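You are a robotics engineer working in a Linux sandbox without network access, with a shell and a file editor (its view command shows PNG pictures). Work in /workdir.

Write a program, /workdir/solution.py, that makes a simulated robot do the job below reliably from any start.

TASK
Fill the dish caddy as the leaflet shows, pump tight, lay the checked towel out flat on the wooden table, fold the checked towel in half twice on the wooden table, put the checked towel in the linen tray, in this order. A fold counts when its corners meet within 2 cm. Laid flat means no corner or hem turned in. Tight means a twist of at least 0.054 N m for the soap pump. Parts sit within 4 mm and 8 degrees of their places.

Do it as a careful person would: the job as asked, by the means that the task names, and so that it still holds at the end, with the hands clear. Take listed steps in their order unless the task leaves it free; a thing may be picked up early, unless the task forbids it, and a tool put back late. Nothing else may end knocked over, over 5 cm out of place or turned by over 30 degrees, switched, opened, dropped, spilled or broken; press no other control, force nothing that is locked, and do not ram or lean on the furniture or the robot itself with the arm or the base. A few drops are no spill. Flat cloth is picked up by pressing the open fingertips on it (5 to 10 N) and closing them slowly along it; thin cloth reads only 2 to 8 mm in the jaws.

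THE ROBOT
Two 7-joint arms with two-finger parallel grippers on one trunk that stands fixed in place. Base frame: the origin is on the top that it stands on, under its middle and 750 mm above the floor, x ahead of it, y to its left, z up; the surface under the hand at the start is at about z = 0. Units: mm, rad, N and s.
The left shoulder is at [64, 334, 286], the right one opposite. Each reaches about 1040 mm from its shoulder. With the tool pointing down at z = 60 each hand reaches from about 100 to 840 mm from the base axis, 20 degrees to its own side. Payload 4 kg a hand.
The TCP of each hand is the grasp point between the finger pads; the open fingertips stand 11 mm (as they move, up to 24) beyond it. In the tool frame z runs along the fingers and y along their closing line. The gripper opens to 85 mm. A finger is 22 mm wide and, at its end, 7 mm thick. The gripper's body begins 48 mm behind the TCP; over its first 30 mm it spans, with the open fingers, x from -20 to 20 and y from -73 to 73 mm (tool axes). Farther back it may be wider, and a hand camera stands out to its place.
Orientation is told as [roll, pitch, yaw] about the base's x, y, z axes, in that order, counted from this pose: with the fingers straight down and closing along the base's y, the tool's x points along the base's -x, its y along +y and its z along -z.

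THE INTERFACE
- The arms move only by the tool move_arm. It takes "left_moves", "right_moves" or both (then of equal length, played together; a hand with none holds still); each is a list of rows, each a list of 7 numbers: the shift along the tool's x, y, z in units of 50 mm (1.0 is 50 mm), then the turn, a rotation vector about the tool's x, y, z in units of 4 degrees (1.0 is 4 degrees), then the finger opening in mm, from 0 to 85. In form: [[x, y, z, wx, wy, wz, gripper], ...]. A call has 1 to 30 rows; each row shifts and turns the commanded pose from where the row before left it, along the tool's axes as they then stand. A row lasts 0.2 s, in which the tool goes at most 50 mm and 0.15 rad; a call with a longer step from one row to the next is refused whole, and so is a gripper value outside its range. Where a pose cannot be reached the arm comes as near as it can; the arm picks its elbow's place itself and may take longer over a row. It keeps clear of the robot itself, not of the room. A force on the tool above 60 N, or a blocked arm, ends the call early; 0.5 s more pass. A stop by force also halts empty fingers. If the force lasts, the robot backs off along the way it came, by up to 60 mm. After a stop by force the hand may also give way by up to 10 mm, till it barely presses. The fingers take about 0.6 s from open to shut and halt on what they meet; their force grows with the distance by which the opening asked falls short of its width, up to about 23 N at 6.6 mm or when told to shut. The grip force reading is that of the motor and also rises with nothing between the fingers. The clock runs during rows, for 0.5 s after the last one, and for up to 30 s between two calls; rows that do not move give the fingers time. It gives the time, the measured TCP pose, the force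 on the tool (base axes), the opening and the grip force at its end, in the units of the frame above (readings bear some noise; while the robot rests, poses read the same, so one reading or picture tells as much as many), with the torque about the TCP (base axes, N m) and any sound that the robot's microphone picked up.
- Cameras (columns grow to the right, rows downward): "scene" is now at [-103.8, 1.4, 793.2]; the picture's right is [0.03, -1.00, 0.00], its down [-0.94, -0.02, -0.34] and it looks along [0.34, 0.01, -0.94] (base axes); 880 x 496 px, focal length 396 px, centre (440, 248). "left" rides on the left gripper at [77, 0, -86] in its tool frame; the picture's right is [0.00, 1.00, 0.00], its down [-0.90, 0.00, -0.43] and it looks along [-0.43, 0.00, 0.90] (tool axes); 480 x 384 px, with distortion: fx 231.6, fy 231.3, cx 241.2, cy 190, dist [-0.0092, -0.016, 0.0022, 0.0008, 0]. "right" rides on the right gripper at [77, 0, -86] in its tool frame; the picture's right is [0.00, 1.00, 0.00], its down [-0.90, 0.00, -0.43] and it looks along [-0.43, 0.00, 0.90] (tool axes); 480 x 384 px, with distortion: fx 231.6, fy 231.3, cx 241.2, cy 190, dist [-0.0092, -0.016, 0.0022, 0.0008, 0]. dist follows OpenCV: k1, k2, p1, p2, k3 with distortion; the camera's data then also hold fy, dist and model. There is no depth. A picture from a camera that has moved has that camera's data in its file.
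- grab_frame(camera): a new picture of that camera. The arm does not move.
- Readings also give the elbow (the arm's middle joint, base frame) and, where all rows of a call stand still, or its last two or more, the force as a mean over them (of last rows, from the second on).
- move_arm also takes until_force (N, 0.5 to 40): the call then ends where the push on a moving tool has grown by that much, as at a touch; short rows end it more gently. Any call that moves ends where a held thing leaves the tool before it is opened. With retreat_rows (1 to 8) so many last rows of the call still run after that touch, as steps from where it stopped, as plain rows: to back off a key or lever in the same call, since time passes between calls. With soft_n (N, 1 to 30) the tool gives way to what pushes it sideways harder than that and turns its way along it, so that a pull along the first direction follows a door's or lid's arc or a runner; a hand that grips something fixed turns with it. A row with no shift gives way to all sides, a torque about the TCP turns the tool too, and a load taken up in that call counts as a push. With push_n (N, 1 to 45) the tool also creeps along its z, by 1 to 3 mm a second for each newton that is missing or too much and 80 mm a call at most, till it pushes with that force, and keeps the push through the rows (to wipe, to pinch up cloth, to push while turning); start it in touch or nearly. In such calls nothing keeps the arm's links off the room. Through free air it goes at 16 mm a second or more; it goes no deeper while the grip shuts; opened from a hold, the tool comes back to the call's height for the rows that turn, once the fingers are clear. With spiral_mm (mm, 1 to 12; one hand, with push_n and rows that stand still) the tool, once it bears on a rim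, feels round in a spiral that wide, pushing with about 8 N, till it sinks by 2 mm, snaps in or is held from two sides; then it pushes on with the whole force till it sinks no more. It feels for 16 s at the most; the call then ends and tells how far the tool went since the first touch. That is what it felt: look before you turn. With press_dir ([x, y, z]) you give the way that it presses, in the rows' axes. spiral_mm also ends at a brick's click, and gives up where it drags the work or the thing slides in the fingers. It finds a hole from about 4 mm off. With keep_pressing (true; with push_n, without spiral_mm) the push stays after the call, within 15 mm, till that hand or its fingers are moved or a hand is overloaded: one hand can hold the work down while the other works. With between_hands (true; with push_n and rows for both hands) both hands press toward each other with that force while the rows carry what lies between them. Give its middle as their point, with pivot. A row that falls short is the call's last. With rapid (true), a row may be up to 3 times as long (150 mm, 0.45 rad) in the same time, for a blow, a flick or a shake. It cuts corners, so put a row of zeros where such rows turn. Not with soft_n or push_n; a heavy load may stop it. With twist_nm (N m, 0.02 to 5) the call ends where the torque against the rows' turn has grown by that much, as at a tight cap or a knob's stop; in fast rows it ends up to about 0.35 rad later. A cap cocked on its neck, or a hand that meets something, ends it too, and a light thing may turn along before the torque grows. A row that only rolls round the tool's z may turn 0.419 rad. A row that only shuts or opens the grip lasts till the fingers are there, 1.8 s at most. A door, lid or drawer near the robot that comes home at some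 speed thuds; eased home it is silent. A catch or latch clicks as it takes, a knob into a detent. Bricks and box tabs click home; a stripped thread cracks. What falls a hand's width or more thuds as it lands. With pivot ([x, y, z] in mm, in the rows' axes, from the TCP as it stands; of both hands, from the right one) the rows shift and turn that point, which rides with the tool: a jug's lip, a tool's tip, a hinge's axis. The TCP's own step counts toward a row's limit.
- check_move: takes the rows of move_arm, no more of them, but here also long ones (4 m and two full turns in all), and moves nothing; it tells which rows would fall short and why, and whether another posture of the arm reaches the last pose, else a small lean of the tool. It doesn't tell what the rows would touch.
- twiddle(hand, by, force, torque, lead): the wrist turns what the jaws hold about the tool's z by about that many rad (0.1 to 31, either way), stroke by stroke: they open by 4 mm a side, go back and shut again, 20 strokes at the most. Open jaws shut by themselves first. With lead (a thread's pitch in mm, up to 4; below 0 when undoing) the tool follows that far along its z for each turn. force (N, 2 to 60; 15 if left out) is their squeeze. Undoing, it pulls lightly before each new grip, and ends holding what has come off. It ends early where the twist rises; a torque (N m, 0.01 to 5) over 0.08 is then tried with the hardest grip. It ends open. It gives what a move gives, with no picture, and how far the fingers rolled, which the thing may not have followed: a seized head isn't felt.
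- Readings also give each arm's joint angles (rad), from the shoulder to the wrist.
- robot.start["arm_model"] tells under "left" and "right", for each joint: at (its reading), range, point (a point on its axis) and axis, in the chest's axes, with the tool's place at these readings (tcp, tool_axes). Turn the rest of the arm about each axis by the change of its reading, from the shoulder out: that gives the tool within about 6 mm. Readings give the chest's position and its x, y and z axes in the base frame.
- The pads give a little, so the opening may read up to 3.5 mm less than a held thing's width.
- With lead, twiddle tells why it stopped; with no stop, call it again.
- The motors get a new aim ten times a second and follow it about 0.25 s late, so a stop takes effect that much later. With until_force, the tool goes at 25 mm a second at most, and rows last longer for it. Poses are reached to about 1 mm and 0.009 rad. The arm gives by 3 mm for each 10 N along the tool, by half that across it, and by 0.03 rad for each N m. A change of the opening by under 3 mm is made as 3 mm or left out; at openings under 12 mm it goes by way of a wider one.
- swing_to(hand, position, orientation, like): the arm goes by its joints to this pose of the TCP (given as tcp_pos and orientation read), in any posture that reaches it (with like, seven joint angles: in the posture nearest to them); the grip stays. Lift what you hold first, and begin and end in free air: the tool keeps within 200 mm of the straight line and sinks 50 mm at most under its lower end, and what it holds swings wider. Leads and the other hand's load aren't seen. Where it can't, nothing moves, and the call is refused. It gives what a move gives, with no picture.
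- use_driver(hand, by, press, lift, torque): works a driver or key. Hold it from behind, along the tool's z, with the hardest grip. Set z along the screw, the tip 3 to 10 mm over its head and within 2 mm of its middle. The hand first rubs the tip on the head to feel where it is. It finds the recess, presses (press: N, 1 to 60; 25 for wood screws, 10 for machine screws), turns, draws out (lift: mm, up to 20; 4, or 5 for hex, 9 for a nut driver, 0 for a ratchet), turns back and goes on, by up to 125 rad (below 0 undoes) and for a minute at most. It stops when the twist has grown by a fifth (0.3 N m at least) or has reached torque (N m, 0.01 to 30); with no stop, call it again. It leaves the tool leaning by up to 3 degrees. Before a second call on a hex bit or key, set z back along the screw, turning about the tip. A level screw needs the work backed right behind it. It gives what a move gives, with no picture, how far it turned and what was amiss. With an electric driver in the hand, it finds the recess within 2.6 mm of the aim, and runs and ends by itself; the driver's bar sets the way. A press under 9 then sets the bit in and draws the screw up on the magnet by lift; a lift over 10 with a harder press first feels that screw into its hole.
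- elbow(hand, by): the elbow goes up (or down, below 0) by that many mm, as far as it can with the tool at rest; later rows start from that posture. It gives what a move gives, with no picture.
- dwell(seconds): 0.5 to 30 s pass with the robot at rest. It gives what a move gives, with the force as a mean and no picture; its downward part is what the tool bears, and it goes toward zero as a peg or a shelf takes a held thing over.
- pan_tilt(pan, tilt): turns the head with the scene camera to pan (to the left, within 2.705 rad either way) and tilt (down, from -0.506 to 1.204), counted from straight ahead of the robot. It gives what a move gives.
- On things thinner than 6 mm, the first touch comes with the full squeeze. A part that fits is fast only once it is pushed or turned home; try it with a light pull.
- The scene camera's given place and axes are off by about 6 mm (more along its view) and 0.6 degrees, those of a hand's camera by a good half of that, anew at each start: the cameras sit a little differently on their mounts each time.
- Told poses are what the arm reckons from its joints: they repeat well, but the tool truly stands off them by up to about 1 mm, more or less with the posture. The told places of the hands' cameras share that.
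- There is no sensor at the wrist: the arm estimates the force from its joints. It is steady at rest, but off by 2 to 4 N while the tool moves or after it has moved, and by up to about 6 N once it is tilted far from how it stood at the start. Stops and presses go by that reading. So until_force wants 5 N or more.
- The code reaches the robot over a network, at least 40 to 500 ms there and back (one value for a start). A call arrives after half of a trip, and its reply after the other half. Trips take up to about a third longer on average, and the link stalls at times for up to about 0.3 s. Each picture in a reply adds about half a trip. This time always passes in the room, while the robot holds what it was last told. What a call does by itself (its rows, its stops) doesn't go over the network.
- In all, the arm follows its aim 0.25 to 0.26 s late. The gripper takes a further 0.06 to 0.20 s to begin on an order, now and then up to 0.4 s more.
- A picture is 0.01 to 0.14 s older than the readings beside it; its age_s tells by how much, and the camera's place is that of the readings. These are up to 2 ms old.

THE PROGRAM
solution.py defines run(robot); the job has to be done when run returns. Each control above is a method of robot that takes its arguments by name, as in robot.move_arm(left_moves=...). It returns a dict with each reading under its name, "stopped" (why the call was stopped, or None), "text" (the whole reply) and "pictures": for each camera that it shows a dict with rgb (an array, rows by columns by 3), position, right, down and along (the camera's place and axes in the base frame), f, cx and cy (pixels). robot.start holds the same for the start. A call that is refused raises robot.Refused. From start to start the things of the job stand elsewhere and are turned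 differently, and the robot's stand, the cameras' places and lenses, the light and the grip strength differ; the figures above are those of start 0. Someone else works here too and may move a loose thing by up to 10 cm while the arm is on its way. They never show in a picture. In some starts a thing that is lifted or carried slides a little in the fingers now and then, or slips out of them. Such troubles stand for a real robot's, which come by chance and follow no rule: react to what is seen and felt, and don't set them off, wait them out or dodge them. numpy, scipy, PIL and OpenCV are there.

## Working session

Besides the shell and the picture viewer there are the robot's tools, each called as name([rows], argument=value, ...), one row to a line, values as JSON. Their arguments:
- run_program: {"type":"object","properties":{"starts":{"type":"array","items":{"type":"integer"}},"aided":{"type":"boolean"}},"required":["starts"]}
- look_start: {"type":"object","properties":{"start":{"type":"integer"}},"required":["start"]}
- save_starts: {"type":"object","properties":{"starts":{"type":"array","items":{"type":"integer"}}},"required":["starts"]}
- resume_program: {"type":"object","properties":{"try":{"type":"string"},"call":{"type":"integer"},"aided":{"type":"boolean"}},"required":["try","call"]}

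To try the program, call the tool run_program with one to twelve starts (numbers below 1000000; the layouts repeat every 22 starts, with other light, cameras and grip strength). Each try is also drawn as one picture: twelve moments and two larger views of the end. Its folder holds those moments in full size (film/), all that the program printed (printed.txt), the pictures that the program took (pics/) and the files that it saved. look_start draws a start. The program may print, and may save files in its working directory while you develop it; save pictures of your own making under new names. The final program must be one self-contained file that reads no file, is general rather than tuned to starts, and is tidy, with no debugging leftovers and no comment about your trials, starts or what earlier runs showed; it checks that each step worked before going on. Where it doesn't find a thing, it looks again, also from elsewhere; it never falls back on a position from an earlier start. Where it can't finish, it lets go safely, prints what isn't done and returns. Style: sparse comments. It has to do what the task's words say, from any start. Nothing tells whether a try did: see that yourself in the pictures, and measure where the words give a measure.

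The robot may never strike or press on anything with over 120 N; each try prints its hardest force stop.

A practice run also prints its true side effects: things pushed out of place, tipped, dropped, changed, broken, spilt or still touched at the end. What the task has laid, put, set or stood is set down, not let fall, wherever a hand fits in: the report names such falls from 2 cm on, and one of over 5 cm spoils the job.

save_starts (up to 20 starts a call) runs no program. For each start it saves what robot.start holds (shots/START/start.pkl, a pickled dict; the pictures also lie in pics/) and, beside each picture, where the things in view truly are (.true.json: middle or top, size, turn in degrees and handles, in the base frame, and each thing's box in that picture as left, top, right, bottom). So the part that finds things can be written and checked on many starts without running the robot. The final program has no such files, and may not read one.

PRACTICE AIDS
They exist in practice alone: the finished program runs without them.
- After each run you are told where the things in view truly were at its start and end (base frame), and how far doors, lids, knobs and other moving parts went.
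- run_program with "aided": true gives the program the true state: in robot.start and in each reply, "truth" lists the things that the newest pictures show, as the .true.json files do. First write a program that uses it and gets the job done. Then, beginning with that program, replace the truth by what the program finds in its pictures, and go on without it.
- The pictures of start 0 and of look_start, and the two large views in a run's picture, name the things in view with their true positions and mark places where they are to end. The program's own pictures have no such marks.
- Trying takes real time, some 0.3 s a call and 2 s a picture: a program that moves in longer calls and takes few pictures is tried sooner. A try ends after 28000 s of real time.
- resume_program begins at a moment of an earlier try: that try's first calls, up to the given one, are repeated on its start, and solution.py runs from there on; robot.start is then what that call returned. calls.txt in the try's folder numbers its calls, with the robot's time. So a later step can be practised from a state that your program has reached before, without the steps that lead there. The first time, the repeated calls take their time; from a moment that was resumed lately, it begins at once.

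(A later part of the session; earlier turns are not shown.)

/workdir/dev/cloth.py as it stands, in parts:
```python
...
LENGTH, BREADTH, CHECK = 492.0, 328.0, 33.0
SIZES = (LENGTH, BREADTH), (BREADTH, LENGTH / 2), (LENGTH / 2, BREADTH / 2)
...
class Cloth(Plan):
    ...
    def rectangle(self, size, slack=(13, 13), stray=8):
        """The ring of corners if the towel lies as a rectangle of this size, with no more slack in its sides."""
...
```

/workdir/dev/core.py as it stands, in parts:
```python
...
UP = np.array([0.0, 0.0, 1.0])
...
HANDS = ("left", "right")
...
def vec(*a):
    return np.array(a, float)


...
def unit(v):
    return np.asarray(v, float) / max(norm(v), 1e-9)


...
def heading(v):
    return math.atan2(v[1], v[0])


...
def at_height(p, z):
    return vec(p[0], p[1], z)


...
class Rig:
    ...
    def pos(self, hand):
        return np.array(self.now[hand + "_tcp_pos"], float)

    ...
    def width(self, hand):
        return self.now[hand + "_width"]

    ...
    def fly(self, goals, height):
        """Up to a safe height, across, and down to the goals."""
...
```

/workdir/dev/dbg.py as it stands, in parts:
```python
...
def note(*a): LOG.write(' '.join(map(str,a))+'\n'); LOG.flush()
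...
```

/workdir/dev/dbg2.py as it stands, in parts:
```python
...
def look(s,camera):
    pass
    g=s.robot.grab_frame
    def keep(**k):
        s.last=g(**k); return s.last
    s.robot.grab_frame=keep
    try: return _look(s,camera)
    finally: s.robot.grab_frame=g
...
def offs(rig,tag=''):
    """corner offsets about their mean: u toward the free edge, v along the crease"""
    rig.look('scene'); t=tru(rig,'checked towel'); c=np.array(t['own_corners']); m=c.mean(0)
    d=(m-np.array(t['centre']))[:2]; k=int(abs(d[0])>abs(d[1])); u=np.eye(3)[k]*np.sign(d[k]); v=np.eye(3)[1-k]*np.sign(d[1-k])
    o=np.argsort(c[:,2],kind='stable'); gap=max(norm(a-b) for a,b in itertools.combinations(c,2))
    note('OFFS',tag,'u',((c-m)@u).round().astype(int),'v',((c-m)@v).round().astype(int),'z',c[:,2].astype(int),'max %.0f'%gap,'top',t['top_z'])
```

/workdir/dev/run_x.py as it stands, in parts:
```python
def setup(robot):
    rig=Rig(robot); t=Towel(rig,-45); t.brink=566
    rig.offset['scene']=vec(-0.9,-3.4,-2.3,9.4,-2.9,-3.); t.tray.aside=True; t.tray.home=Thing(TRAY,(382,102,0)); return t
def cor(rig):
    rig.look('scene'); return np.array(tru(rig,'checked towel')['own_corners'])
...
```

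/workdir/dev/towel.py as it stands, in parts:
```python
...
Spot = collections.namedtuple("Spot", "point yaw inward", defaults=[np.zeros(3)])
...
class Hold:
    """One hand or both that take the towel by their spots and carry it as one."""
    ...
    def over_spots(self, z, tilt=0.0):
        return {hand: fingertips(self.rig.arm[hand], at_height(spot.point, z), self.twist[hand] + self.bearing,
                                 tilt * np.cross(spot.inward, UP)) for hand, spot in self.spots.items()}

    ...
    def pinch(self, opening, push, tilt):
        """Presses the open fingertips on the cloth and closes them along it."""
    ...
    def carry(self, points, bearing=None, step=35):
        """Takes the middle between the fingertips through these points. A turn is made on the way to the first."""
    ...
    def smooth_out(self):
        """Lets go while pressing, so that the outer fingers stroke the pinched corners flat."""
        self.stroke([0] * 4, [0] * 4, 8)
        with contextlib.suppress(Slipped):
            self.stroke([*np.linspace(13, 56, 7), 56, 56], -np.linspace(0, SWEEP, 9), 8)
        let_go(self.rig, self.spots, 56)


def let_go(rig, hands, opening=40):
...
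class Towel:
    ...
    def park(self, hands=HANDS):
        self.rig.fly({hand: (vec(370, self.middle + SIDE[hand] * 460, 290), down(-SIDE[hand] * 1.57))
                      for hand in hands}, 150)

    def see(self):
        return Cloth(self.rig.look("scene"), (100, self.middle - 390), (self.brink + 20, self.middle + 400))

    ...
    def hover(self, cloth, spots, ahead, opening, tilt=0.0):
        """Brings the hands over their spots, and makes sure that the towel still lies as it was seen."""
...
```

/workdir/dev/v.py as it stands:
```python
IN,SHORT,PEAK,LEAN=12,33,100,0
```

```bash
cd /workdir; sed -n 330,460p dev/towel.py; echo ------; cat dev/run_x.py; echo -----; cat dev/e4.py; echo ----; cat dev/e2.py; echo; cat dev/dbg2.py; cat dev/dbg.py; cat dev/mkv.sh dev/mk.sh
```

```text
        while hold.centre[0] > 215:
            over = self.see().edge[:, 0].max() - (self.brink - 22)
            if over < 4:
                break
            hold.carry([hold.centre - (min(over + 5, 40), 0, 0)], step=20)
        hold.carry([at_height(hold.centre, 9)])
        let_go(self.rig, HANDS)

    def lay_out(self, cloth, spots):
        """Hangs the towel from both corners of a long hem and lays it down, that hem leading as it did."""
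        hold = self.take(cloth, spots, self.lanes(self.middle), opening=36)
        way = np.sign((hold.centre - cloth.centre) @ flat(hold.bearing - ABREAST))
        drop, half = BREADTH - 15, LENGTH / 2 - INSET - 16
        end = self.brink - 22 - BREADTH / 2 + way * (BREADTH / 2 - 13)
        hold.carry([at_height(hold.centre, 150)], step=45)
        hold.half = max(half, hold.half)
        hold.carry([vec(380, self.middle, drop + 30)], ABREAST)
        hold.carry([vec(end - way * (drop + 35), self.middle, drop + 30)], step=20)
        hold.carry([vec(end - way * back, self.middle, z)
                    for back, z in ((drop + 35, drop), (drop, drop - 12), (30, 28), (0, 7))], step=25)
        hold.smooth_out()

    def smooth(self, cloth, a, b):
        """Presses two corners down and strokes them apart, which takes the slack out of the hem between them."""
        spots = self.by_hands([Spot(c.point + 30 * c.inward, heading(way), way)
                               for c, d in ((a, b), (b, a)) for way in [unit(d.point - c.point)]])
        if not spots:
            raise Failed("a corner is out of reach")
        hold = self.hover(cloth, spots, (), 14)
        hold.press(14, PRESS)
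        hold.stroke([14] * 8, -np.linspace(0, (LENGTH - norm(a.point - b.point)) / 2 + MORE, 8), PRESS)
        self.rig.shift(HANDS, 70 * UP, step=25)

    def open_up(self, cloth):
        """One move toward a towel that lies flat."""
        corners = cloth.all_corners((40, 16), 12)
        if corners and self.smoothed < 3:
            self.smoothed += 1
            return self.smooth(cloth, *min(corners[:2], corners[2:], key=lambda pair: norm(pair[0].point - pair[1].point)))
        self.smoothed = 0
        for go_on, *pair in self.pairs(cloth):
            if self.by_hands(pair):
                return go_on(cloth, self.by_hands(pair))
        return self.draw_out(cloth)

    def fold(self, cloth, ring):
        """Lifts the cloth by the middle of its long sides, so that its halves hang together, and lays it down."""
        y, opening, push = (self.middle - 185, *FOLD2) if self.folds else (self.middle, 38, 8)
        near, far = sorted(((ring[0] + ring[1]) / 2, (ring[2] + ring[3]) / 2), key=lambda p: p[0] + 0.5 * p[1])
        way, drop = unit(far - near), SIZES[self.folds][0] / 2
        hold = self.take(cloth, {"left": Spot(far - 20 * way, heading(way)), "right": Spot(near + 20 * way, heading(way))},
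                         self.lanes(y), opening, push)
        self.folds += 1
        hold.half += 1
        hold.carry([at_height(hold.centre, drop + 36)], step=25)
        hold.carry([vec(480, y, drop + 36)], ABREAST, step=25)
        self.draw_in(hold, self.brink - drop - 5)
        hold.carry([vec(self.brink - drop - 25, y, 11)], step=8)
        let_go(self.rig, HANDS)

    def stow(self, cloth, ring, tray):
        """Takes the folded towel by its last crease and lays it in the tray."""
        a, b = min(ring[:2], ring[2:], key=lambda side: side[0][0] + side[1][0])
        along = unit(a - b) * np.sign((a - b)[1])
        inward, bearing = np.cross(along, UP), heading(tray.R[:, 0])
        spots = {hand: Spot((a + b) / 2 + SIDE[hand] * (norm(a - b) / 2 - 23) * along + 8 * inward, heading(along), inward)
                 for hand in HANDS}
        hold = self.take(cloth, spots, [(tray.p, bearing)], opening=40, push=11, tilt=0.1)
        hold.carry([at_height(hold.centre, 200)], step=20)
        hold.carry([tray.world(vec(0, -100, 200))], bearing, step=20)
        hold.carry([tray.world(vec(0, -100 + 138 * math.sin(a) + 12 * a, 4 + max(138 * math.cos(a), 10)))
                    for a in np.linspace(0, 1.5, 11)], step=20)
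        let_go(self.rig, HANDS, 26)

    def recover(self, why):
        """Gets both hands free; a towel that one hand still holds is laid down first."""
        rig = self.rig
        print(f"towel: {why}")
        holding = [hand for hand in HANDS if rig.grip[hand] == 0 and rig.width(hand) > 1 and
                   (rig.pos(hand)[2] > 75 or rig.pos(hand)[0] > self.brink - 150)]
        free = [hand for hand in HANDS if hand not in holding[:1]]
        with contextlib.suppress(Failed):
            let_go(rig, free)
            self.park(free)
            for hand in holding[:1]:
                self.trail(hand)
        if any(rig.grip[hand] == 0 for hand in HANDS):
            let_go(rig, HANDS)

    def advance(self):
        """Looks how the towel lies and does the step that is next. Returns whether all is done."""
        tray = self.tray
        self.park()
        cloth = self.see()
        if self.folds == 2 and not tray.aside and cloth.lies_folded_in(tray.seen):
            return True
        if not self.folds:
            self.folds = 0 if tray.aside and cloth.all_corners((11 + 3 * self.smoothed, 13)) else None
        ring = None if self.folds is None else cloth.rectangle(SIZES[self.folds], (22, 13))
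        if ring is None:
            self.folds = None
            if tray.aside:
                self.open_up(cloth)
            elif room(cloth.edge + 10 * UP, [tray.find()[0]]) < -5:
                self.draw_out(cloth)
            else:
                tray.set_aside(self.middle + 415)
        elif self.folds < 2:
            self.fold(cloth, ring)
        elif tray.aside:
            tray.bring_back()
        else:
            self.stow(cloth, ring, tray.find()[0])
        return False

    def put_away(self):
        self.rig.call("pan_tilt", pan=0, tilt=1.1)
        for _ in range(ROUNDS):
            try:
                if self.brink is None:
                    self.tray.true_scene_camera()
                    self.find_brink()
                if self.advance():
                    return
            except Failed as why:
                self.recover(why)
        raise Failed("the towel could not be put away")
------
def setup(robot):
    rig=Rig(robot); t=Towel(rig,-45); t.brink=566
    rig.offset['scene']=vec(-0.9,-3.4,-2.3,9.4,-2.9,-3.); t.tray.aside=True; t.tray.home=Thing(TRAY,(382,102,0)); return t
def cor(rig):
    rig.look('scene'); return np.array(tru(rig,'checked towel')['own_corners'])
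def grab(t,opening=40,push=11,tilt=0.1,inset=8):
    t.park(); cloth=t.see(); ring=cloth.bounds(cloth.edge)
    r=cloth.rectangle(SIZES[2],(25,25),14); ring=ring if r is None else r
    a, b = min(ring[:2], ring[2:], key=lambda side: side[0][0] + side[1][0])
    along = unit(a - b) * np.sign((a - b)[1]); inward=np.cross(along, UP)
    spots = {hand: Spot((a + b) / 2 + SIDE[hand] * (norm(a - b) / 2 - 23) * along + inset * inward, heading(along), inward) for hand in HANDS}
    return t.take(cloth, spots, [], opening=opening, push=push, tilt=tilt)
def transfer(t,mode,**k):
    hold=grab(t,**k); rig=t.rig; y=hold.centre[1]; offs(rig,'  pinched')
    if mode=='a':
        hold.carry([hold.centre-(50,0,0),at_height(hold.centre-(60,0,0),10)],step=15)
    else:
        hold.carry([at_height(hold.centre,200)],step=20); hold.carry([vec(480,y,200)],ABREAST,step=20); note('  hang z',cor(rig)[:,2])
        if mode=='c':
            t.draw_in(hold,t.brink-170); hold.carry([vec(t.brink-190,y,11)],step=8)
        else:
            hold.carry([vec(530,y,200)],step=20)
            hold.carry([vec(530-138*math.sin(a)-12*a,y,max(138*math.cos(a),10)) for a in np.linspace(0,1.5,11)],step=20)
            if mode=='b': hold.carry([hold.centre-(20,0,-6),hold.centre-(50,0,0)],step=15)
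    offs(rig,'  laid'); let_go(rig,HANDS,26); t.park(); offs(rig,mode)
def fold2(t,inset=8,opening=40,push=11,tilt=0.1,near_old=False,more=1):
    t.park(); cloth=t.see(); ring=cloth.rectangle(SIZES[1],(25,25),14); y=t.middle-185; rig=t.rig
    near, far = sorted(((ring[0] + ring[1]) / 2, (ring[2] + ring[3]) / 2), key=lambda p: p[0] + 0.5 * p[1])
    way, drop = unit(far - near), SIZES[1][0] / 2
    hold = t.take(cloth, {"left": Spot(far - inset * way, heading(way)+math.pi/2,-way), "right": Spot(near + inset * way, heading(way)+math.pi/2,way)}, t.lanes(y), opening, push, tilt)
    note('  pinched',cor(rig).astype(int).tolist())
    hold.half += more
    hold.carry([at_height(hold.centre, drop + 36)], step=25)
    hold.carry([vec(480, y, drop + 36)], ABREAST, step=25); note('  hang',cor(rig).astype(int).tolist())
    t.draw_in(hold, t.brink - drop - 5)
    hold.carry([vec(t.brink - drop - 25, y, 11)], step=8); offs(rig,'  laid')
    let_go(rig, HANDS); t.park(); offs(rig,'fold2')
def up(rig,hands,dz,grips):
    rig.trace({h:[(rig.pos(h)+dz*(i+1)/len(grips)*UP,rig.axes(h)) for i in range(len(grips))] for h in hands},grips)
def stage(t,c0,tag):
    rig=t.rig; rig.look('left'); note('  ',tag,'w',[rig.width(h) for h in HANDS],'z',[rig.pos(h)[2].item() for h in HANDS],'F',[rig.force(h)[2].item() for h in HANDS],(cor(rig)-c0)[:,1])
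def rehold(rig):
    pts={h:rig.pos(h)+TIPS*rig.axes(h)[:,2] for h in HANDS}
    hold=Hold(rig,{h:Spot(pts[h],heading(-rig.axes(h)[:,0])) for h in HANDS}); hold.twist={h:heading(-rig.axes(h)[:,0])-hold.bearing for h in HANDS}
    hold.measure(); return hold
def rel(rig,tag):
    c=cor(rig); a,b=(rig.pos(h) for h in HANDS); v=unit(a-b); d=c-a; w=unit(np.cross(v,vec(1,0,0))); 
    note(tag,'v',(d@v).round(),'u',(d@w).round(),'x',d[:,0].round())
-----
def run(robot):
    t=setup(robot); rig=t.rig
    t.park(); cloth=t.see(); ring=cloth.rectangle(SIZES[1],(25,25),14)
    left=sorted(sorted(ring,key=lambda p:-p[1])[:2],key=lambda p:p[0]); right=sorted(sorted(ring,key=lambda p:p[1])[:2],key=lambda p:p[0])
    v=unit(left[1]-left[0]); u=np.cross(v,UP); note(left,right,u,v)
    spots={'left':Spot(left[1]-INSET*v+IN*u,heading(u),-v),'right':Spot(left[0]+9*v+(IN+4)*u,heading(u),v)}
    hold=t.hover(cloth,spots,[((right[0]+right[1])/2,heading(v))],36)
    note('twist',hold.twist,hold.bearing)
    hold.pinch(36,8,0); note(cor(rig).tolist())
    a=at_height(hold.centre,0); b=at_height((right[0]+right[1])/2-SHORT*u,0); b=a+u*((b-a)@u)
    P={h:rig.pose(h) for h in HANDS}; tips={h:P[h][0]+TIPS*P[h][1][:,2] for h in HANDS}
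    path={h:[] for h in HANDS}
    for s in np.linspace(0,1,17)[1:]:
        c=a+(b-a)*s; z=max(28*(1-s)+14*s, PEAK*math.sin(math.pi*s)**0.8 if s<1 else 0); Q=rot(np.cross(UP,u)*LEAN*s)
        for h in HANDS:
            R=Q@P[h][1]; path[h].append((at_height(tips[h]+c-a,z)-TIPS*R[:,2],R))
    rig.trace(path); note('over',cor(rig).tolist(),[rig.pos(h)-path[h][-1][0] for h in HANDS]); rig.look('left')
    let_go(rig,HANDS,36); rig.look('left'); t.park(); note(cor(rig).tolist())
----
def run(robot):
    t=setup(robot); rig=t.rig; y=t.middle-185; drop=164
    t.park(); cloth=t.see(); ring=cloth.rectangle(SIZES[1],(25,25),14)
    near, far = sorted(((ring[0] + ring[1]) / 2, (ring[2] + ring[3]) / 2), key=lambda p: p[0] + 0.5 * p[1]); way=unit(far-near)
    hold=t.hover(cloth,{"left": Spot(far - INB * way, heading(way)), "right": Spot(near + INA * way, heading(way))},t.lanes(y),38)
    peel=Hold(rig,{"left": Spot(far - 16 * way, heading(way))}); peel.twist={'left':hold.twist['left']+hold.bearing}
    peel.pinch(38,8,0)
    peel.carry([peel.centre-BACK*way, at_height(peel.centre-BACK*way,12)],step=15); let_go(rig,['left'],38)
    rig.move(hold.over_spots(60))
    try: hold.pinch(38,8,0)
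    except Failed: return
    hold.half+=1
    hold.carry([at_height(hold.centre, drop + 36)], step=25)
    hold.carry([vec(480, y, drop + 36)], ABREAST, step=25); rel(rig,'hang'); rig.look('right')
    t.draw_in(hold, t.brink - drop - 5)
    hold.carry([vec(t.brink - drop - 25, y, 11)], step=8); offs(rig,'laid')
    p=rig.pos('left'); yaw=heading(-rig.axes('left')[:,0]); v=vec(0,1,0)
    let_go(rig,['left'],26)
    for dx in (22,22):
        one=Hold(rig,{'left':Spot(at_height(p,0)+vec(dx,-32,0),yaw,v)}); one.twist={'left':yaw}
        rig.grip['left']=14; rig.move(one.over_spots(60)); rig.move(one.over_spots(13))
        one.stroke([14]*7,[0]*7,7)
        one.stroke([14]*8,np.linspace(0,36,8),7); rig.shift(['left'],50*UP); offs(rig,'stroked')
    let_go(rig,['right']); t.park(); offs(rig,'fold2')


def tw(rig,tag):
    r=rig.robot.grab_frame(camera='scene'); N[0]+=1
    for t in r.get('truth',[]):
        if t['name']=='checked towel':
            c=np.array(t['own_corners']);note(tag,'#%d t%.0f'%(N[0],rig.now['t']),c.astype(int).tolist(),'open',t['lies_open'],'top',t['top_z'],np.linalg.norm(c-np.roll(c,1,0),axis=1).round().astype(int)); return t
_look=Rig.look
def look(s,camera):
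    pass
    g=s.robot.grab_frame
    def keep(**k):
        s.last=g(**k); return s.last
    s.robot.grab_frame=keep
    try: return _look(s,camera)
    finally: s.robot.grab_frame=g
try: Rig.look=look
except Exception: pass
def tru(rig,name):
    return next((t for t in getattr(rig,'last',{}).get('truth',[]) if t['name']==name),None)
def _see(s,a,k,r):
    t=tru(s.rig,'checked towel'); more=[]
    if t:
        c=np.array(t['own_corners']); g=[round(norm(c[i]-c[j])) for i,j in itertools.combinations(range(4),2) if norm(c[i]-c[j])<70]
        more=['TRUE',c.astype(int).tolist(),t['lies_open'],t['top_z'],*(['GAPS',g] if g else [])]
    note('see #%d t%.0f'%(N[0],s.rig.now['t']),'a%.2f'%(r.area/LENGTH/BREADTH),[c.point[:2].round().astype(int).tolist() for c in r.corners],*more)
spy(Towel,'see',_see)
def enter(cls,name,show):
    f=getattr(cls,name)
    def g(self,*a,**k):
        show(self,a,k); return f(self,*a,**k)
    setattr(cls,name,g)
for n in ('spread','lay_out','draw_out','smooth','fold','stow'): enter(Towel,n,lambda s,a,k,n=n:note('>>',n,'#%d'%N[0]))
_pinch=Hold.pinch
def pinch(s,*a):
    try: return _pinch(s,*a)
    finally: note('pinch #%d'%N[0],*[f"{h[0]}{p.point[:2].round()} y{math.degrees(s.twist[h]+s.bearing):.0f} w{s.rig.width(h)}/{s.rig.now[h+'_grip_force']}" for h,p in s.spots.items()])
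Hold.pinch=pinch
spy(Hold,'stretch',lambda s,a,k,r:note('stretched %.0f'%(2*s.half+10)))
spy(Towel,'find_brink',lambda s,a,k,r:note('brink',s.brink))
spy(Tray,'find',lambda s,a,k,r:note('tray #%d'%N[0],r[0].p,'%.1f s%.2f'%(math.degrees(heading(r[0].R[:,1])),r[0].score),*([tru(s.rig,'linen tray')[x] for x in ('centre','yaw')] if tru(s.rig,'linen tray') else ())))
spy(Tray,'true_scene_camera',lambda s,a,k,r:note('scene',s.rig.offset['scene'],'right',s.rig.offset['right']))
def print(*a): note('>>',*a)

_move=Rig.move
def move(s,goals,*a,**k):
    try: return _move(s,goals,*a,**k)
    except Failed as e:
        if 'fell short' in str(e): note('  SHORT #%d'%N[0],*[f'{h[0]} goal{p} at{s.pos(h)} dR{norm(rotvec(s.axes(h).T@R)):.2f} q{s.joints(h)}' for h,(p,R) in goals.items()],[l[:150] for l in s.now['text'].split('\n') if ':' not in l[:32]])
        raise
Rig.move=move

_hm=Cloth.has_moved
Cloth.has_moved=lambda s,v:(note('chk #%d'%N[0]),_hm(s,v))[1]

_stroke=Hold.stroke
def stroke(s,w,*a):
    f0=[s.rig.force(h)[2] for h in s.spots]
    try: return _stroke(s,w,*a)
    finally:
        if VERB: note('   stroke',np.array(f0),'->',np.array([s.rig.force(h)[2] for h in s.spots]),'z',np.array([s.rig.pos(h)[2] for h in s.spots]),'w',[s.rig.width(h) for h in s.spots])
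Hold.stroke=stroke
VERB=0
def offs(rig,tag=''):
    """corner offsets about their mean: u toward the free edge, v along the crease"""
    rig.look('scene'); t=tru(rig,'checked towel'); c=np.array(t['own_corners']); m=c.mean(0)
    d=(m-np.array(t['centre']))[:2]; k=int(abs(d[0])>abs(d[1])); u=np.eye(3)[k]*np.sign(d[k]); v=np.eye(3)[1-k]*np.sign(d[1-k])
    o=np.argsort(c[:,2],kind='stable'); gap=max(norm(a-b) for a,b in itertools.combinations(c,2))
    note('OFFS',tag,'u',((c-m)@u).round().astype(int),'v',((c-m)@v).round().astype(int),'z',c[:,2].astype(int),'max %.0f'%gap,'top',t['top_z'])


def spy(cls,name,show):
    f=getattr(cls,name)
    def g(self,*a,**k):
        r=f(self,*a,**k)
        try: show(self,a,k,r)
        except Exception as e: note('spy',name,repr(e))
        return r
    setattr(cls,name,g)
np.set_printoptions(precision=1,suppress=True,linewidth=200)
def T(t): return 'None' if t is None else f'{t.p} t{math.degrees(t.tilt()):.0f} s{t.score:.2f}'
LOG=open('log.txt','w')
def note(*a): LOG.write(' '.join(map(str,a))+'\n'); LOG.flush()
N=[0]
def _call(s,a,k,r):
    N[0]+=1
    if k.get('until_force')==11 and r: note('  MET',s.pos('right'),s.force('right'),r[:20])
    if a[0]=='twiddle' and (r or s.now['strokes']>1): note('  tw',s.now['fingers rolled'],s.now['strokes'],s.pos('right'),r)
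    opts={x:(round(v,2) if isinstance(v,float) else v) for x,v in k.items() if 'moves' not in x and x not in ('press_dir','like','position','orientation')}
    if a[0]!='twiddle' and (r or (opts and 'twist_nm' not in opts and 'push_n' not in opts and 'pan' not in opts)) and not ('until_force' in k and (not r or 'as was asked' in r)) and not (a[0]=='elbow' and k['by']<80):
        hs=[h for h in HANDS if h+'_moves' in k or k.get('hand')==h]
        extra=[l[:160] for l in s.now['text'].split('\n') if (':' not in l[:32] or 'sound' in l) and 'joints allow' not in l]
        note('  #%d t%.0f'%(N[0],s.now['t']),a[0],opts,*[f"{h[0]}{s.pos(h)} F{s.force(h)} w{s.width(h)}/{s.now[h+'_grip_force']}" for h in hs],(r or '').replace('the force on the tool changed by as much as was asked; the commanded pose now lies on the','TOUCH')[:110],*extra)
spy(Rig,'call',_call)
spy(Rig,'look',lambda s,a,k,r:N.__setitem__(0,N[0]+1))
if 'Caddy' in globals():
    spy(Caddy,'find_station',lambda s,a,k,r:note('station',T(s.station),s.rig.offset['right']))
    spy(Caddy,'search',lambda s,a,k,r:note('found',a[0].name,T(r)))
    spy(Caddy,'take',lambda s,a,k,r:note('took #%d'%N[0],a[0].name,'w',s.rig.width('right'),s.rig.now['right_grip_force'],'held',r.p,rotvec(r.R)*57.3))
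    spy(Caddy,'align',lambda s,a,k,r:note('align #%d'%N[0],r.p-a[1].p,rotvec(r.R@a[1].R.T)*57.3,'seat',s.seat(a[0]).p,'el',s.rig.now['right_elbow'][2],'UNSEEN'*(r is a[1])))
    spy(Caddy,'lower',lambda s,a,k,r:note('lower %.1f'%r,s.rig.pos('right')))
    spy(Caddy,'inspect',lambda s,a,k,r:note('inspect #%d'%N[0],a[0].name,r,T(s.things[a[0].name]),s.things[a[0].name].p-s.seat(a[0]).p,'yaw %.0f'%math.degrees(heading(s.things[a[0].name].R[:,0])),'caddy',s.caddy.p,'%.1f'%math.degrees(heading(s.caddy.R[:,0]))))
    spy(Caddy,'holding',lambda s,a,k,r:r or note('EMPTY',s.rig.width('right'),s.rig.grip['right'],s.rig.now['right_grip_force']))
cd /workdir/dev; echo "$1" > v.py; shift; sh mk.sh cloth.py towel.py dbg.py dbg2.py run_x.py v.py "$@"
cd /workdir/dev; cat core.py shapes.py parts.py caddy.py "$@" > ../solution.py; python3 -m pyflakes ../solution.py 2>/dev/null | head; python3 -c "import ast;ast.parse(open('../solution.py').read())"
```

```bash
cd /workdir; cat > dev/e5.py <<'EOF'
def run(robot):
    t=setup(robot); rig=t.rig
    t.park(); cloth=t.see(); ring=cloth.rectangle(SIZES[1],(25,25),14)
    left=sorted(sorted(ring,key=lambda p:-p[1])[:2],key=lambda p:p[0]); right=sorted(sorted(ring,key=lambda p:p[1])[:2],key=lambda p:p[0])
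    v=unit(right[1]-right[0]); u=np.cross(UP,v); note(left,right,u,v)
    spots={'left':Spot(right[1]-INV*v+IN*u,heading(u),-v),'right':Spot(right[0]+9*v+(IN+4)*u,heading(u),v)}
    hold=t.hover(cloth,spots,[((left[0]+left[1])/2,heading(v))],OP)
    note('twist',hold.twist,hold.bearing)
    hold.pinch(OP,PU,0); note('pinched',cor(rig).tolist(),[rig.pos(h) for h in HANDS])
    x=hold.centre[0]; y0=-190; L=BREADTH-IN
    hold.carry([vec(x,y0+60,150),vec(x,y0+40,L+35)],0.0,step=25); note('hang',cor(rig).tolist()); rig.look('right')
    hold.carry([vec(x,y0-20,L+35)],step=15)
    hold.carry([vec(x,y0+s,z) for s,z in ((-20,L+5),(15,L-7),(60,L-40),(175,L-150))],step=20); note('half',cor(rig).tolist()); rig.look('left')
    hold.carry([vec(x,y0+150,L-175),vec(x,y0+80,75)],step=20); note('3/4',cor(rig).tolist()); rig.look('left')
    hold.carry([vec(x,y0+30,32),vec(x,y0+IN,16)],step=15); note('over',cor(rig).tolist()); rig.look('left')
    let_go(rig,HANDS,36); rig.look('left'); t.park(); note(cor(rig).tolist()); offs(rig,'end')
EOF
sh dev/mkv.sh "IN,INV,OP,PU=12,24,36,8" e5.py
```

```text
(no output)
```

resume_program(try="048_start0", call=307, aided=true)

```text
start 0: the program ran to its end; ended at 643 s after 30 calls; force stops 0; side effects: towel tray was pushed out of place; picture: runs/074_start0/film.png
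truly, at the start (base frame, mm): drip cup middle [484.0, -642.0, 23.0], turned -109.0 degrees; palm brush middle [516.0, -540.0, 41.0], turned -167.0 degrees; dish sponge middle [353.0, -680.0, 32.0], turned -57.0 degrees; soap flask middle [346.0, -587.0, 57.0], turned 87.0 degrees; soap pump middle [433.0, -488.0, 20.0], turned -148.0 degrees; checked towel middle [363.0, -236.0, 21.0], its own corners [[432.0, -297.0, 1.0], [440.0, -201.0, 21.0], [220.0, -204.0, 1.0], [291.0, -288.0, 1.0]], 20% lying open; wooden table top [165.0, -230.0, 0.0], turned -90.0 degrees; towel tray top [382.0, 102.0, 4.0], turned 89.0 degrees; linen tray middle [382.0, 102.0, 14.0], turned 89.0 degrees; caddy board middle [365.0, -560.0, 35.0], turned 90.0 degrees; dish caddy middle [260.0, -560.0, 22.0], turned 90.0 degrees
truly, at the end (base frame, mm): drip cup middle [484.0, -642.0, 23.0], turned -109.0 degrees; palm brush middle [516.0, -540.0, 41.0], turned -167.0 degrees; dish sponge middle [353.0, -680.0, 32.0], turned -57.0 degrees; soap flask middle [346.0, -587.0, 57.0], turned 87.0 degrees; soap pump middle [433.0, -488.0, 20.0], turned -148.0 degrees; checked towel middle [363.0, -98.0, 11.0], its own corners [[233.0, -122.0, 23.0], [404.0, -178.0, 1.0], [503.0, -170.0, 1.0], [506.0, -183.0, 1.0]], 27% lying open; wooden table top [165.0, -230.0, 0.0], turned -90.0 degrees; towel tray top [386.0, 370.0, 4.0], turned 90.0 degrees; linen tray middle [386.0, 370.0, 14.0], turned 90.0 degrees; caddy board middle [365.0, -560.0, 35.0], turned 90.0 degrees; dish caddy middle [260.0, -560.0, 22.0], turned 90.0 degrees; caddy leaflet middle [35.0, -664.0, 133.0], turned 89.0 degrees
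```

```bash
cd /workdir; d=$(ls -d runs/* | tail -1); echo $d; grep -v '^chk\|^moved? 0.00\|^see\|^rect' $d/log.txt; cat dev/top.py dev/mont.py dev/hc.py; ls $d/pics | grep png
```

```text
runs/074_start0
[array([284.2, 123.6,   2. ]), array([529.8, 122.2,   2. ])] [array([ 282.8, -211.5,    2. ]), array([ 526.4, -210.4,    2. ])] [-0.  1.  0.] [1. 0. 0.]
twist {'left': 1.5897816624513108, 'right': 1.5897816624513108} -0.014607843082224134
pinch #9 l[ 502. -199.] y90 w2.1/5.5 r[ 292. -195.] y90 w2.7/10.5
pinched [[515.0, -215.0, 1.0], [524.0, 118.0, 1.0], [530.0, 118.0, 5.0], [502.0, -201.0, 15.0]] [array([ 486.9, -196.8,   44.7]), array([ 307.7, -196.4,   49.1])]
hang [[219.0, -155.0, 137.0], [422.0, -109.0, 1.0], [482.0, -160.0, 51.0], [505.0, -155.0, 346.0]]
half [[234.0, -111.0, 22.0], [407.0, -166.0, 1.0], [500.0, -161.0, 1.0], [506.0, -19.0, 160.0]]
3/4 [[234.0, -108.0, 24.0], [407.0, -166.0, 1.0], [501.0, -160.0, 1.0], [505.0, -113.0, 69.0]]
over [[234.0, -124.0, 21.0], [404.0, -178.0, 1.0], [503.0, -170.0, 1.0], [504.0, -182.0, 6.0]]
[[233.0, -122.0, 23.0], [404.0, -178.0, 1.0], [503.0, -170.0, 1.0], [506.0, -183.0, 1.0]]
OFFS end u [-178   -8   92   94] v [-41  15   7  20] z [23  1  1  1] max 281 top 37.0
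import cv2,glob,sys,os,numpy as np
sys.path.insert(0,'/workdir/dev')
# top.py run 'n1,n2,..' x0 x1 y0 y1 res cols : top-down plans of scene pictures (negative n counts from the end)
exec(open('/workdir/dev/core.py').read()); from util import pic
ims=[]
x0,x1,y0,y1,res=map(float,sys.argv[3:8]); cols=int(sys.argv[8])
for d in sorted(sum([glob.glob(f'/workdir/runs/{r}*') for r in sys.argv[1].split(',')],[])):
    F=sorted(glob.glob(d+'/pics/*scene.png'),key=lambda f:int(os.path.basename(f).split('_')[0]))
    for n in map(int,sys.argv[2].split(',')):
        f=F[n] if n<0 else [x for x in F if int(os.path.basename(x).split('_')[0])==n][0]
        v=View(pic(f)); uv=v.project(level_grid((x0,y0),(x1,y1),res,0)[::-1,::-1]).astype(np.float32)
        im=cv2.remap(np.ascontiguousarray(v.rgb[:,:,::-1]),uv[...,0],uv[...,1],cv2.INTER_CUBIC); cv2.putText(im,os.path.basename(d)+' '+os.path.basename(f)[:-10],(4,14),0,.45,(0,255,255),1); ims.append(im)
while len(ims)%cols: ims.append(ims[0]*0)
cv2.imwrite('/workdir/out/a.png',np.vstack([np.hstack(ims[i:i+cols]) for i in range(0,len(ims),cols)]))
import cv2,glob,sys,os,numpy as np
# usage: mont.py run pattern first last [cols] [scale]
d=sorted(glob.glob('runs/*'))[-1] if sys.argv[1]=='last' else glob.glob(f'runs/{sys.argv[1]}*')[0]
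f=sorted(glob.glob(d+'/'+sys.argv[2]))
a,b=int(sys.argv[3]),int(sys.argv[4]); f=f[a:b] if b else f[a:]
cols=int(sys.argv[5]) if len(sys.argv)>5 else 3; sc=float(sys.argv[6]) if len(sys.argv)>6 else 1
ims=[]
for x in f:
    im=cv2.imread(x)
    if im.shape[:2]==(496,880): im=im[20:404,280:760]
    elif im.shape[:2]==(384,480) and ('left' in x or 'right' in x): im=im[::-1,::-1]
    im=cv2.resize(np.ascontiguousarray(im),None,fx=sc,fy=sc,interpolation=cv2.INTER_AREA if sc<1 else cv2.INTER_CUBIC)
    cv2.putText(im,os.path.basename(x)[:-4],(4,14),0,.45,(0,255,255),1); ims.append(im)
H=max(i.shape[0] for i in ims);W=max(i.shape[1] for i in ims)
ims=[np.pad(i,((0,H-i.shape[0]),(0,W-i.shape[1]),(0,0))) for i in ims]
while len(ims)%cols: ims.append(ims[0]*0)
cv2.imwrite('out/a.png',np.vstack([np.hstack(ims[i:i+cols]) for i in range(0,len(ims),cols)]))
print(d,len(f))
import cv2,glob,sys,numpy as np
f=sorted(glob.glob(f'/workdir/runs/{sys.argv[1]}*/pics/*{sys.argv[2]}.png')); x0,x1,y0,y1=map(int,sys.argv[3:7]); sc=float(sys.argv[7]); cols=int(sys.argv[8])
ims=[cv2.resize(cv2.imread(x)[y0:y1,x0:x1][::-1,::-1],None,fx=sc,fy=sc,interpolation=cv2.INTER_CUBIC) for x in f]
while len(ims)%cols: ims.append(ims[0]*0)
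cv2.imwrite('/workdir/out/a.png',np.vstack([np.hstack(ims[i:i+cols]) for i in range(0,len(ims),cols)]))
359_scene.png
361_scene.png
364_scene.png
369_scene.png
371_scene.png
372_right.png
375_scene.png
376_left.png
378_scene.png
379_left.png
381_scene.png
382_left.png
385_left.png
388_scene.png
389_scene.png
```

```bash
cd /workdir; cat > dev/e6.py <<'EOF'
def trial(t,side,mode,op,ins,lat,push,tilt):
    rig=t.rig; c=cor(rig); idx=np.argsort(-side*c[:,1])[:2]; idx=idx[np.argsort(c[idx,2])]; c0=c[idx]
    v=vec(-1,0,0); u=vec(0,-side,0)
    tip=vec(c0[:,0].max(),side*(side*c0[:,1]).max(),0)
    a,b={'u':(u,v),'v':(v,u),'d':(unit(u+v),0*u)}[mode]
    hand='left' if side>0 else 'right'
    hold=Hold(rig,{hand:Spot(tip+ins*a+lat*b,heading(a)+math.pi/2,a)})
    rig.grip[hand]=op; rig.fly(hold.over_spots(80,tilt),120)
    try: hold.pinch(op,push,tilt)
    except Failed: note(side,mode,op,ins,lat,push,tilt,'MISS',(cor(rig)[idx]-c0).tolist()); return
    p=hold.centre.copy()
    hold.carry([at_height(p+15*(u+v),60)],step=15); c1=cor(rig)[idx]; w=rig.width(hand),rig.now[hand+'_grip_force']
    hold.carry([at_height(p,25),at_height(p,8)],step=15); hold.smooth_out(); c2=cor(rig)[idx]
    note(side,mode,op,ins,lat,push,tilt,'before',(c0-tip).astype(int).tolist(),'w',w,'z',c1[:,2],'after',(c2-tip).astype(int).tolist())
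def run(robot):
    t=setup(robot); t.park()
    for a in TR: trial(t,*a)
EOF
sed -i 's/^    finally: note(.pinch #%d/    finally: PLOG and note('"'"'pinch #%d/' dev/dbg2.py; sed -i 's/^VERB=0/VERB=0; PLOG=1/' dev/dbg2.py
sh dev/mkv.sh "PLOG=0; TR=[(s,m,40,8,14,9,0.08) for m in 'uvu' for s in (1,-1)]" e6.py
```

```text
(no output)
```

resume_program(try="048_start0", call=307, aided=true)

```text
start 0: the program ran to its end; ended at 738 s after 90 calls; force stops 0; side effects: towel tray was pushed out of place; picture: runs/075_start0/film.png
truly, at the start (base frame, mm): drip cup middle [484.0, -642.0, 23.0], turned -109.0 degrees; palm brush middle [516.0, -540.0, 41.0], turned -167.0 degrees; dish sponge middle [353.0, -680.0, 32.0], turned -57.0 degrees; soap flask middle [346.0, -587.0, 57.0], turned 87.0 degrees; soap pump middle [433.0, -488.0, 20.0], turned -148.0 degrees; checked towel middle [363.0, -236.0, 21.0], its own corners [[432.0, -297.0, 1.0], [440.0, -201.0, 21.0], [220.0, -204.0, 1.0], [291.0, -288.0, 1.0]], 20% lying open; wooden table top [165.0, -230.0, 0.0], turned -90.0 degrees; towel tray top [382.0, 102.0, 4.0], turned 89.0 degrees; linen tray middle [382.0, 102.0, 14.0], turned 89.0 degrees; caddy board middle [365.0, -560.0, 35.0], turned 90.0 degrees; dish caddy middle [260.0, -560.0, 22.0], turned 90.0 degrees
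truly, at the end (base frame, mm): palm brush middle [516.0, -540.0, 41.0], turned -167.0 degrees; dish sponge middle [353.0, -680.0, 32.0], turned -57.0 degrees; soap flask middle [346.0, -587.0, 57.0], turned 87.0 degrees; soap pump middle [433.0, -488.0, 20.0], turned -148.0 degrees; checked towel middle [434.0, -41.0, 3.0], its own corners [[547.0, -201.0, 1.0], [547.0, 120.0, 1.0], [541.0, 120.0, 17.0], [553.0, -183.0, 10.0]], 48% lying open; wooden table top [165.0, -230.0, 0.0], turned -90.0 degrees; towel tray top [386.0, 370.0, 4.0], turned 90.0 degrees; linen tray middle [386.0, 370.0, 14.0], turned 90.0 degrees; caddy board middle [365.0, -560.0, 35.0], turned 90.0 degrees; dish caddy middle [260.0, -560.0, 22.0], turned 90.0 degrees
```

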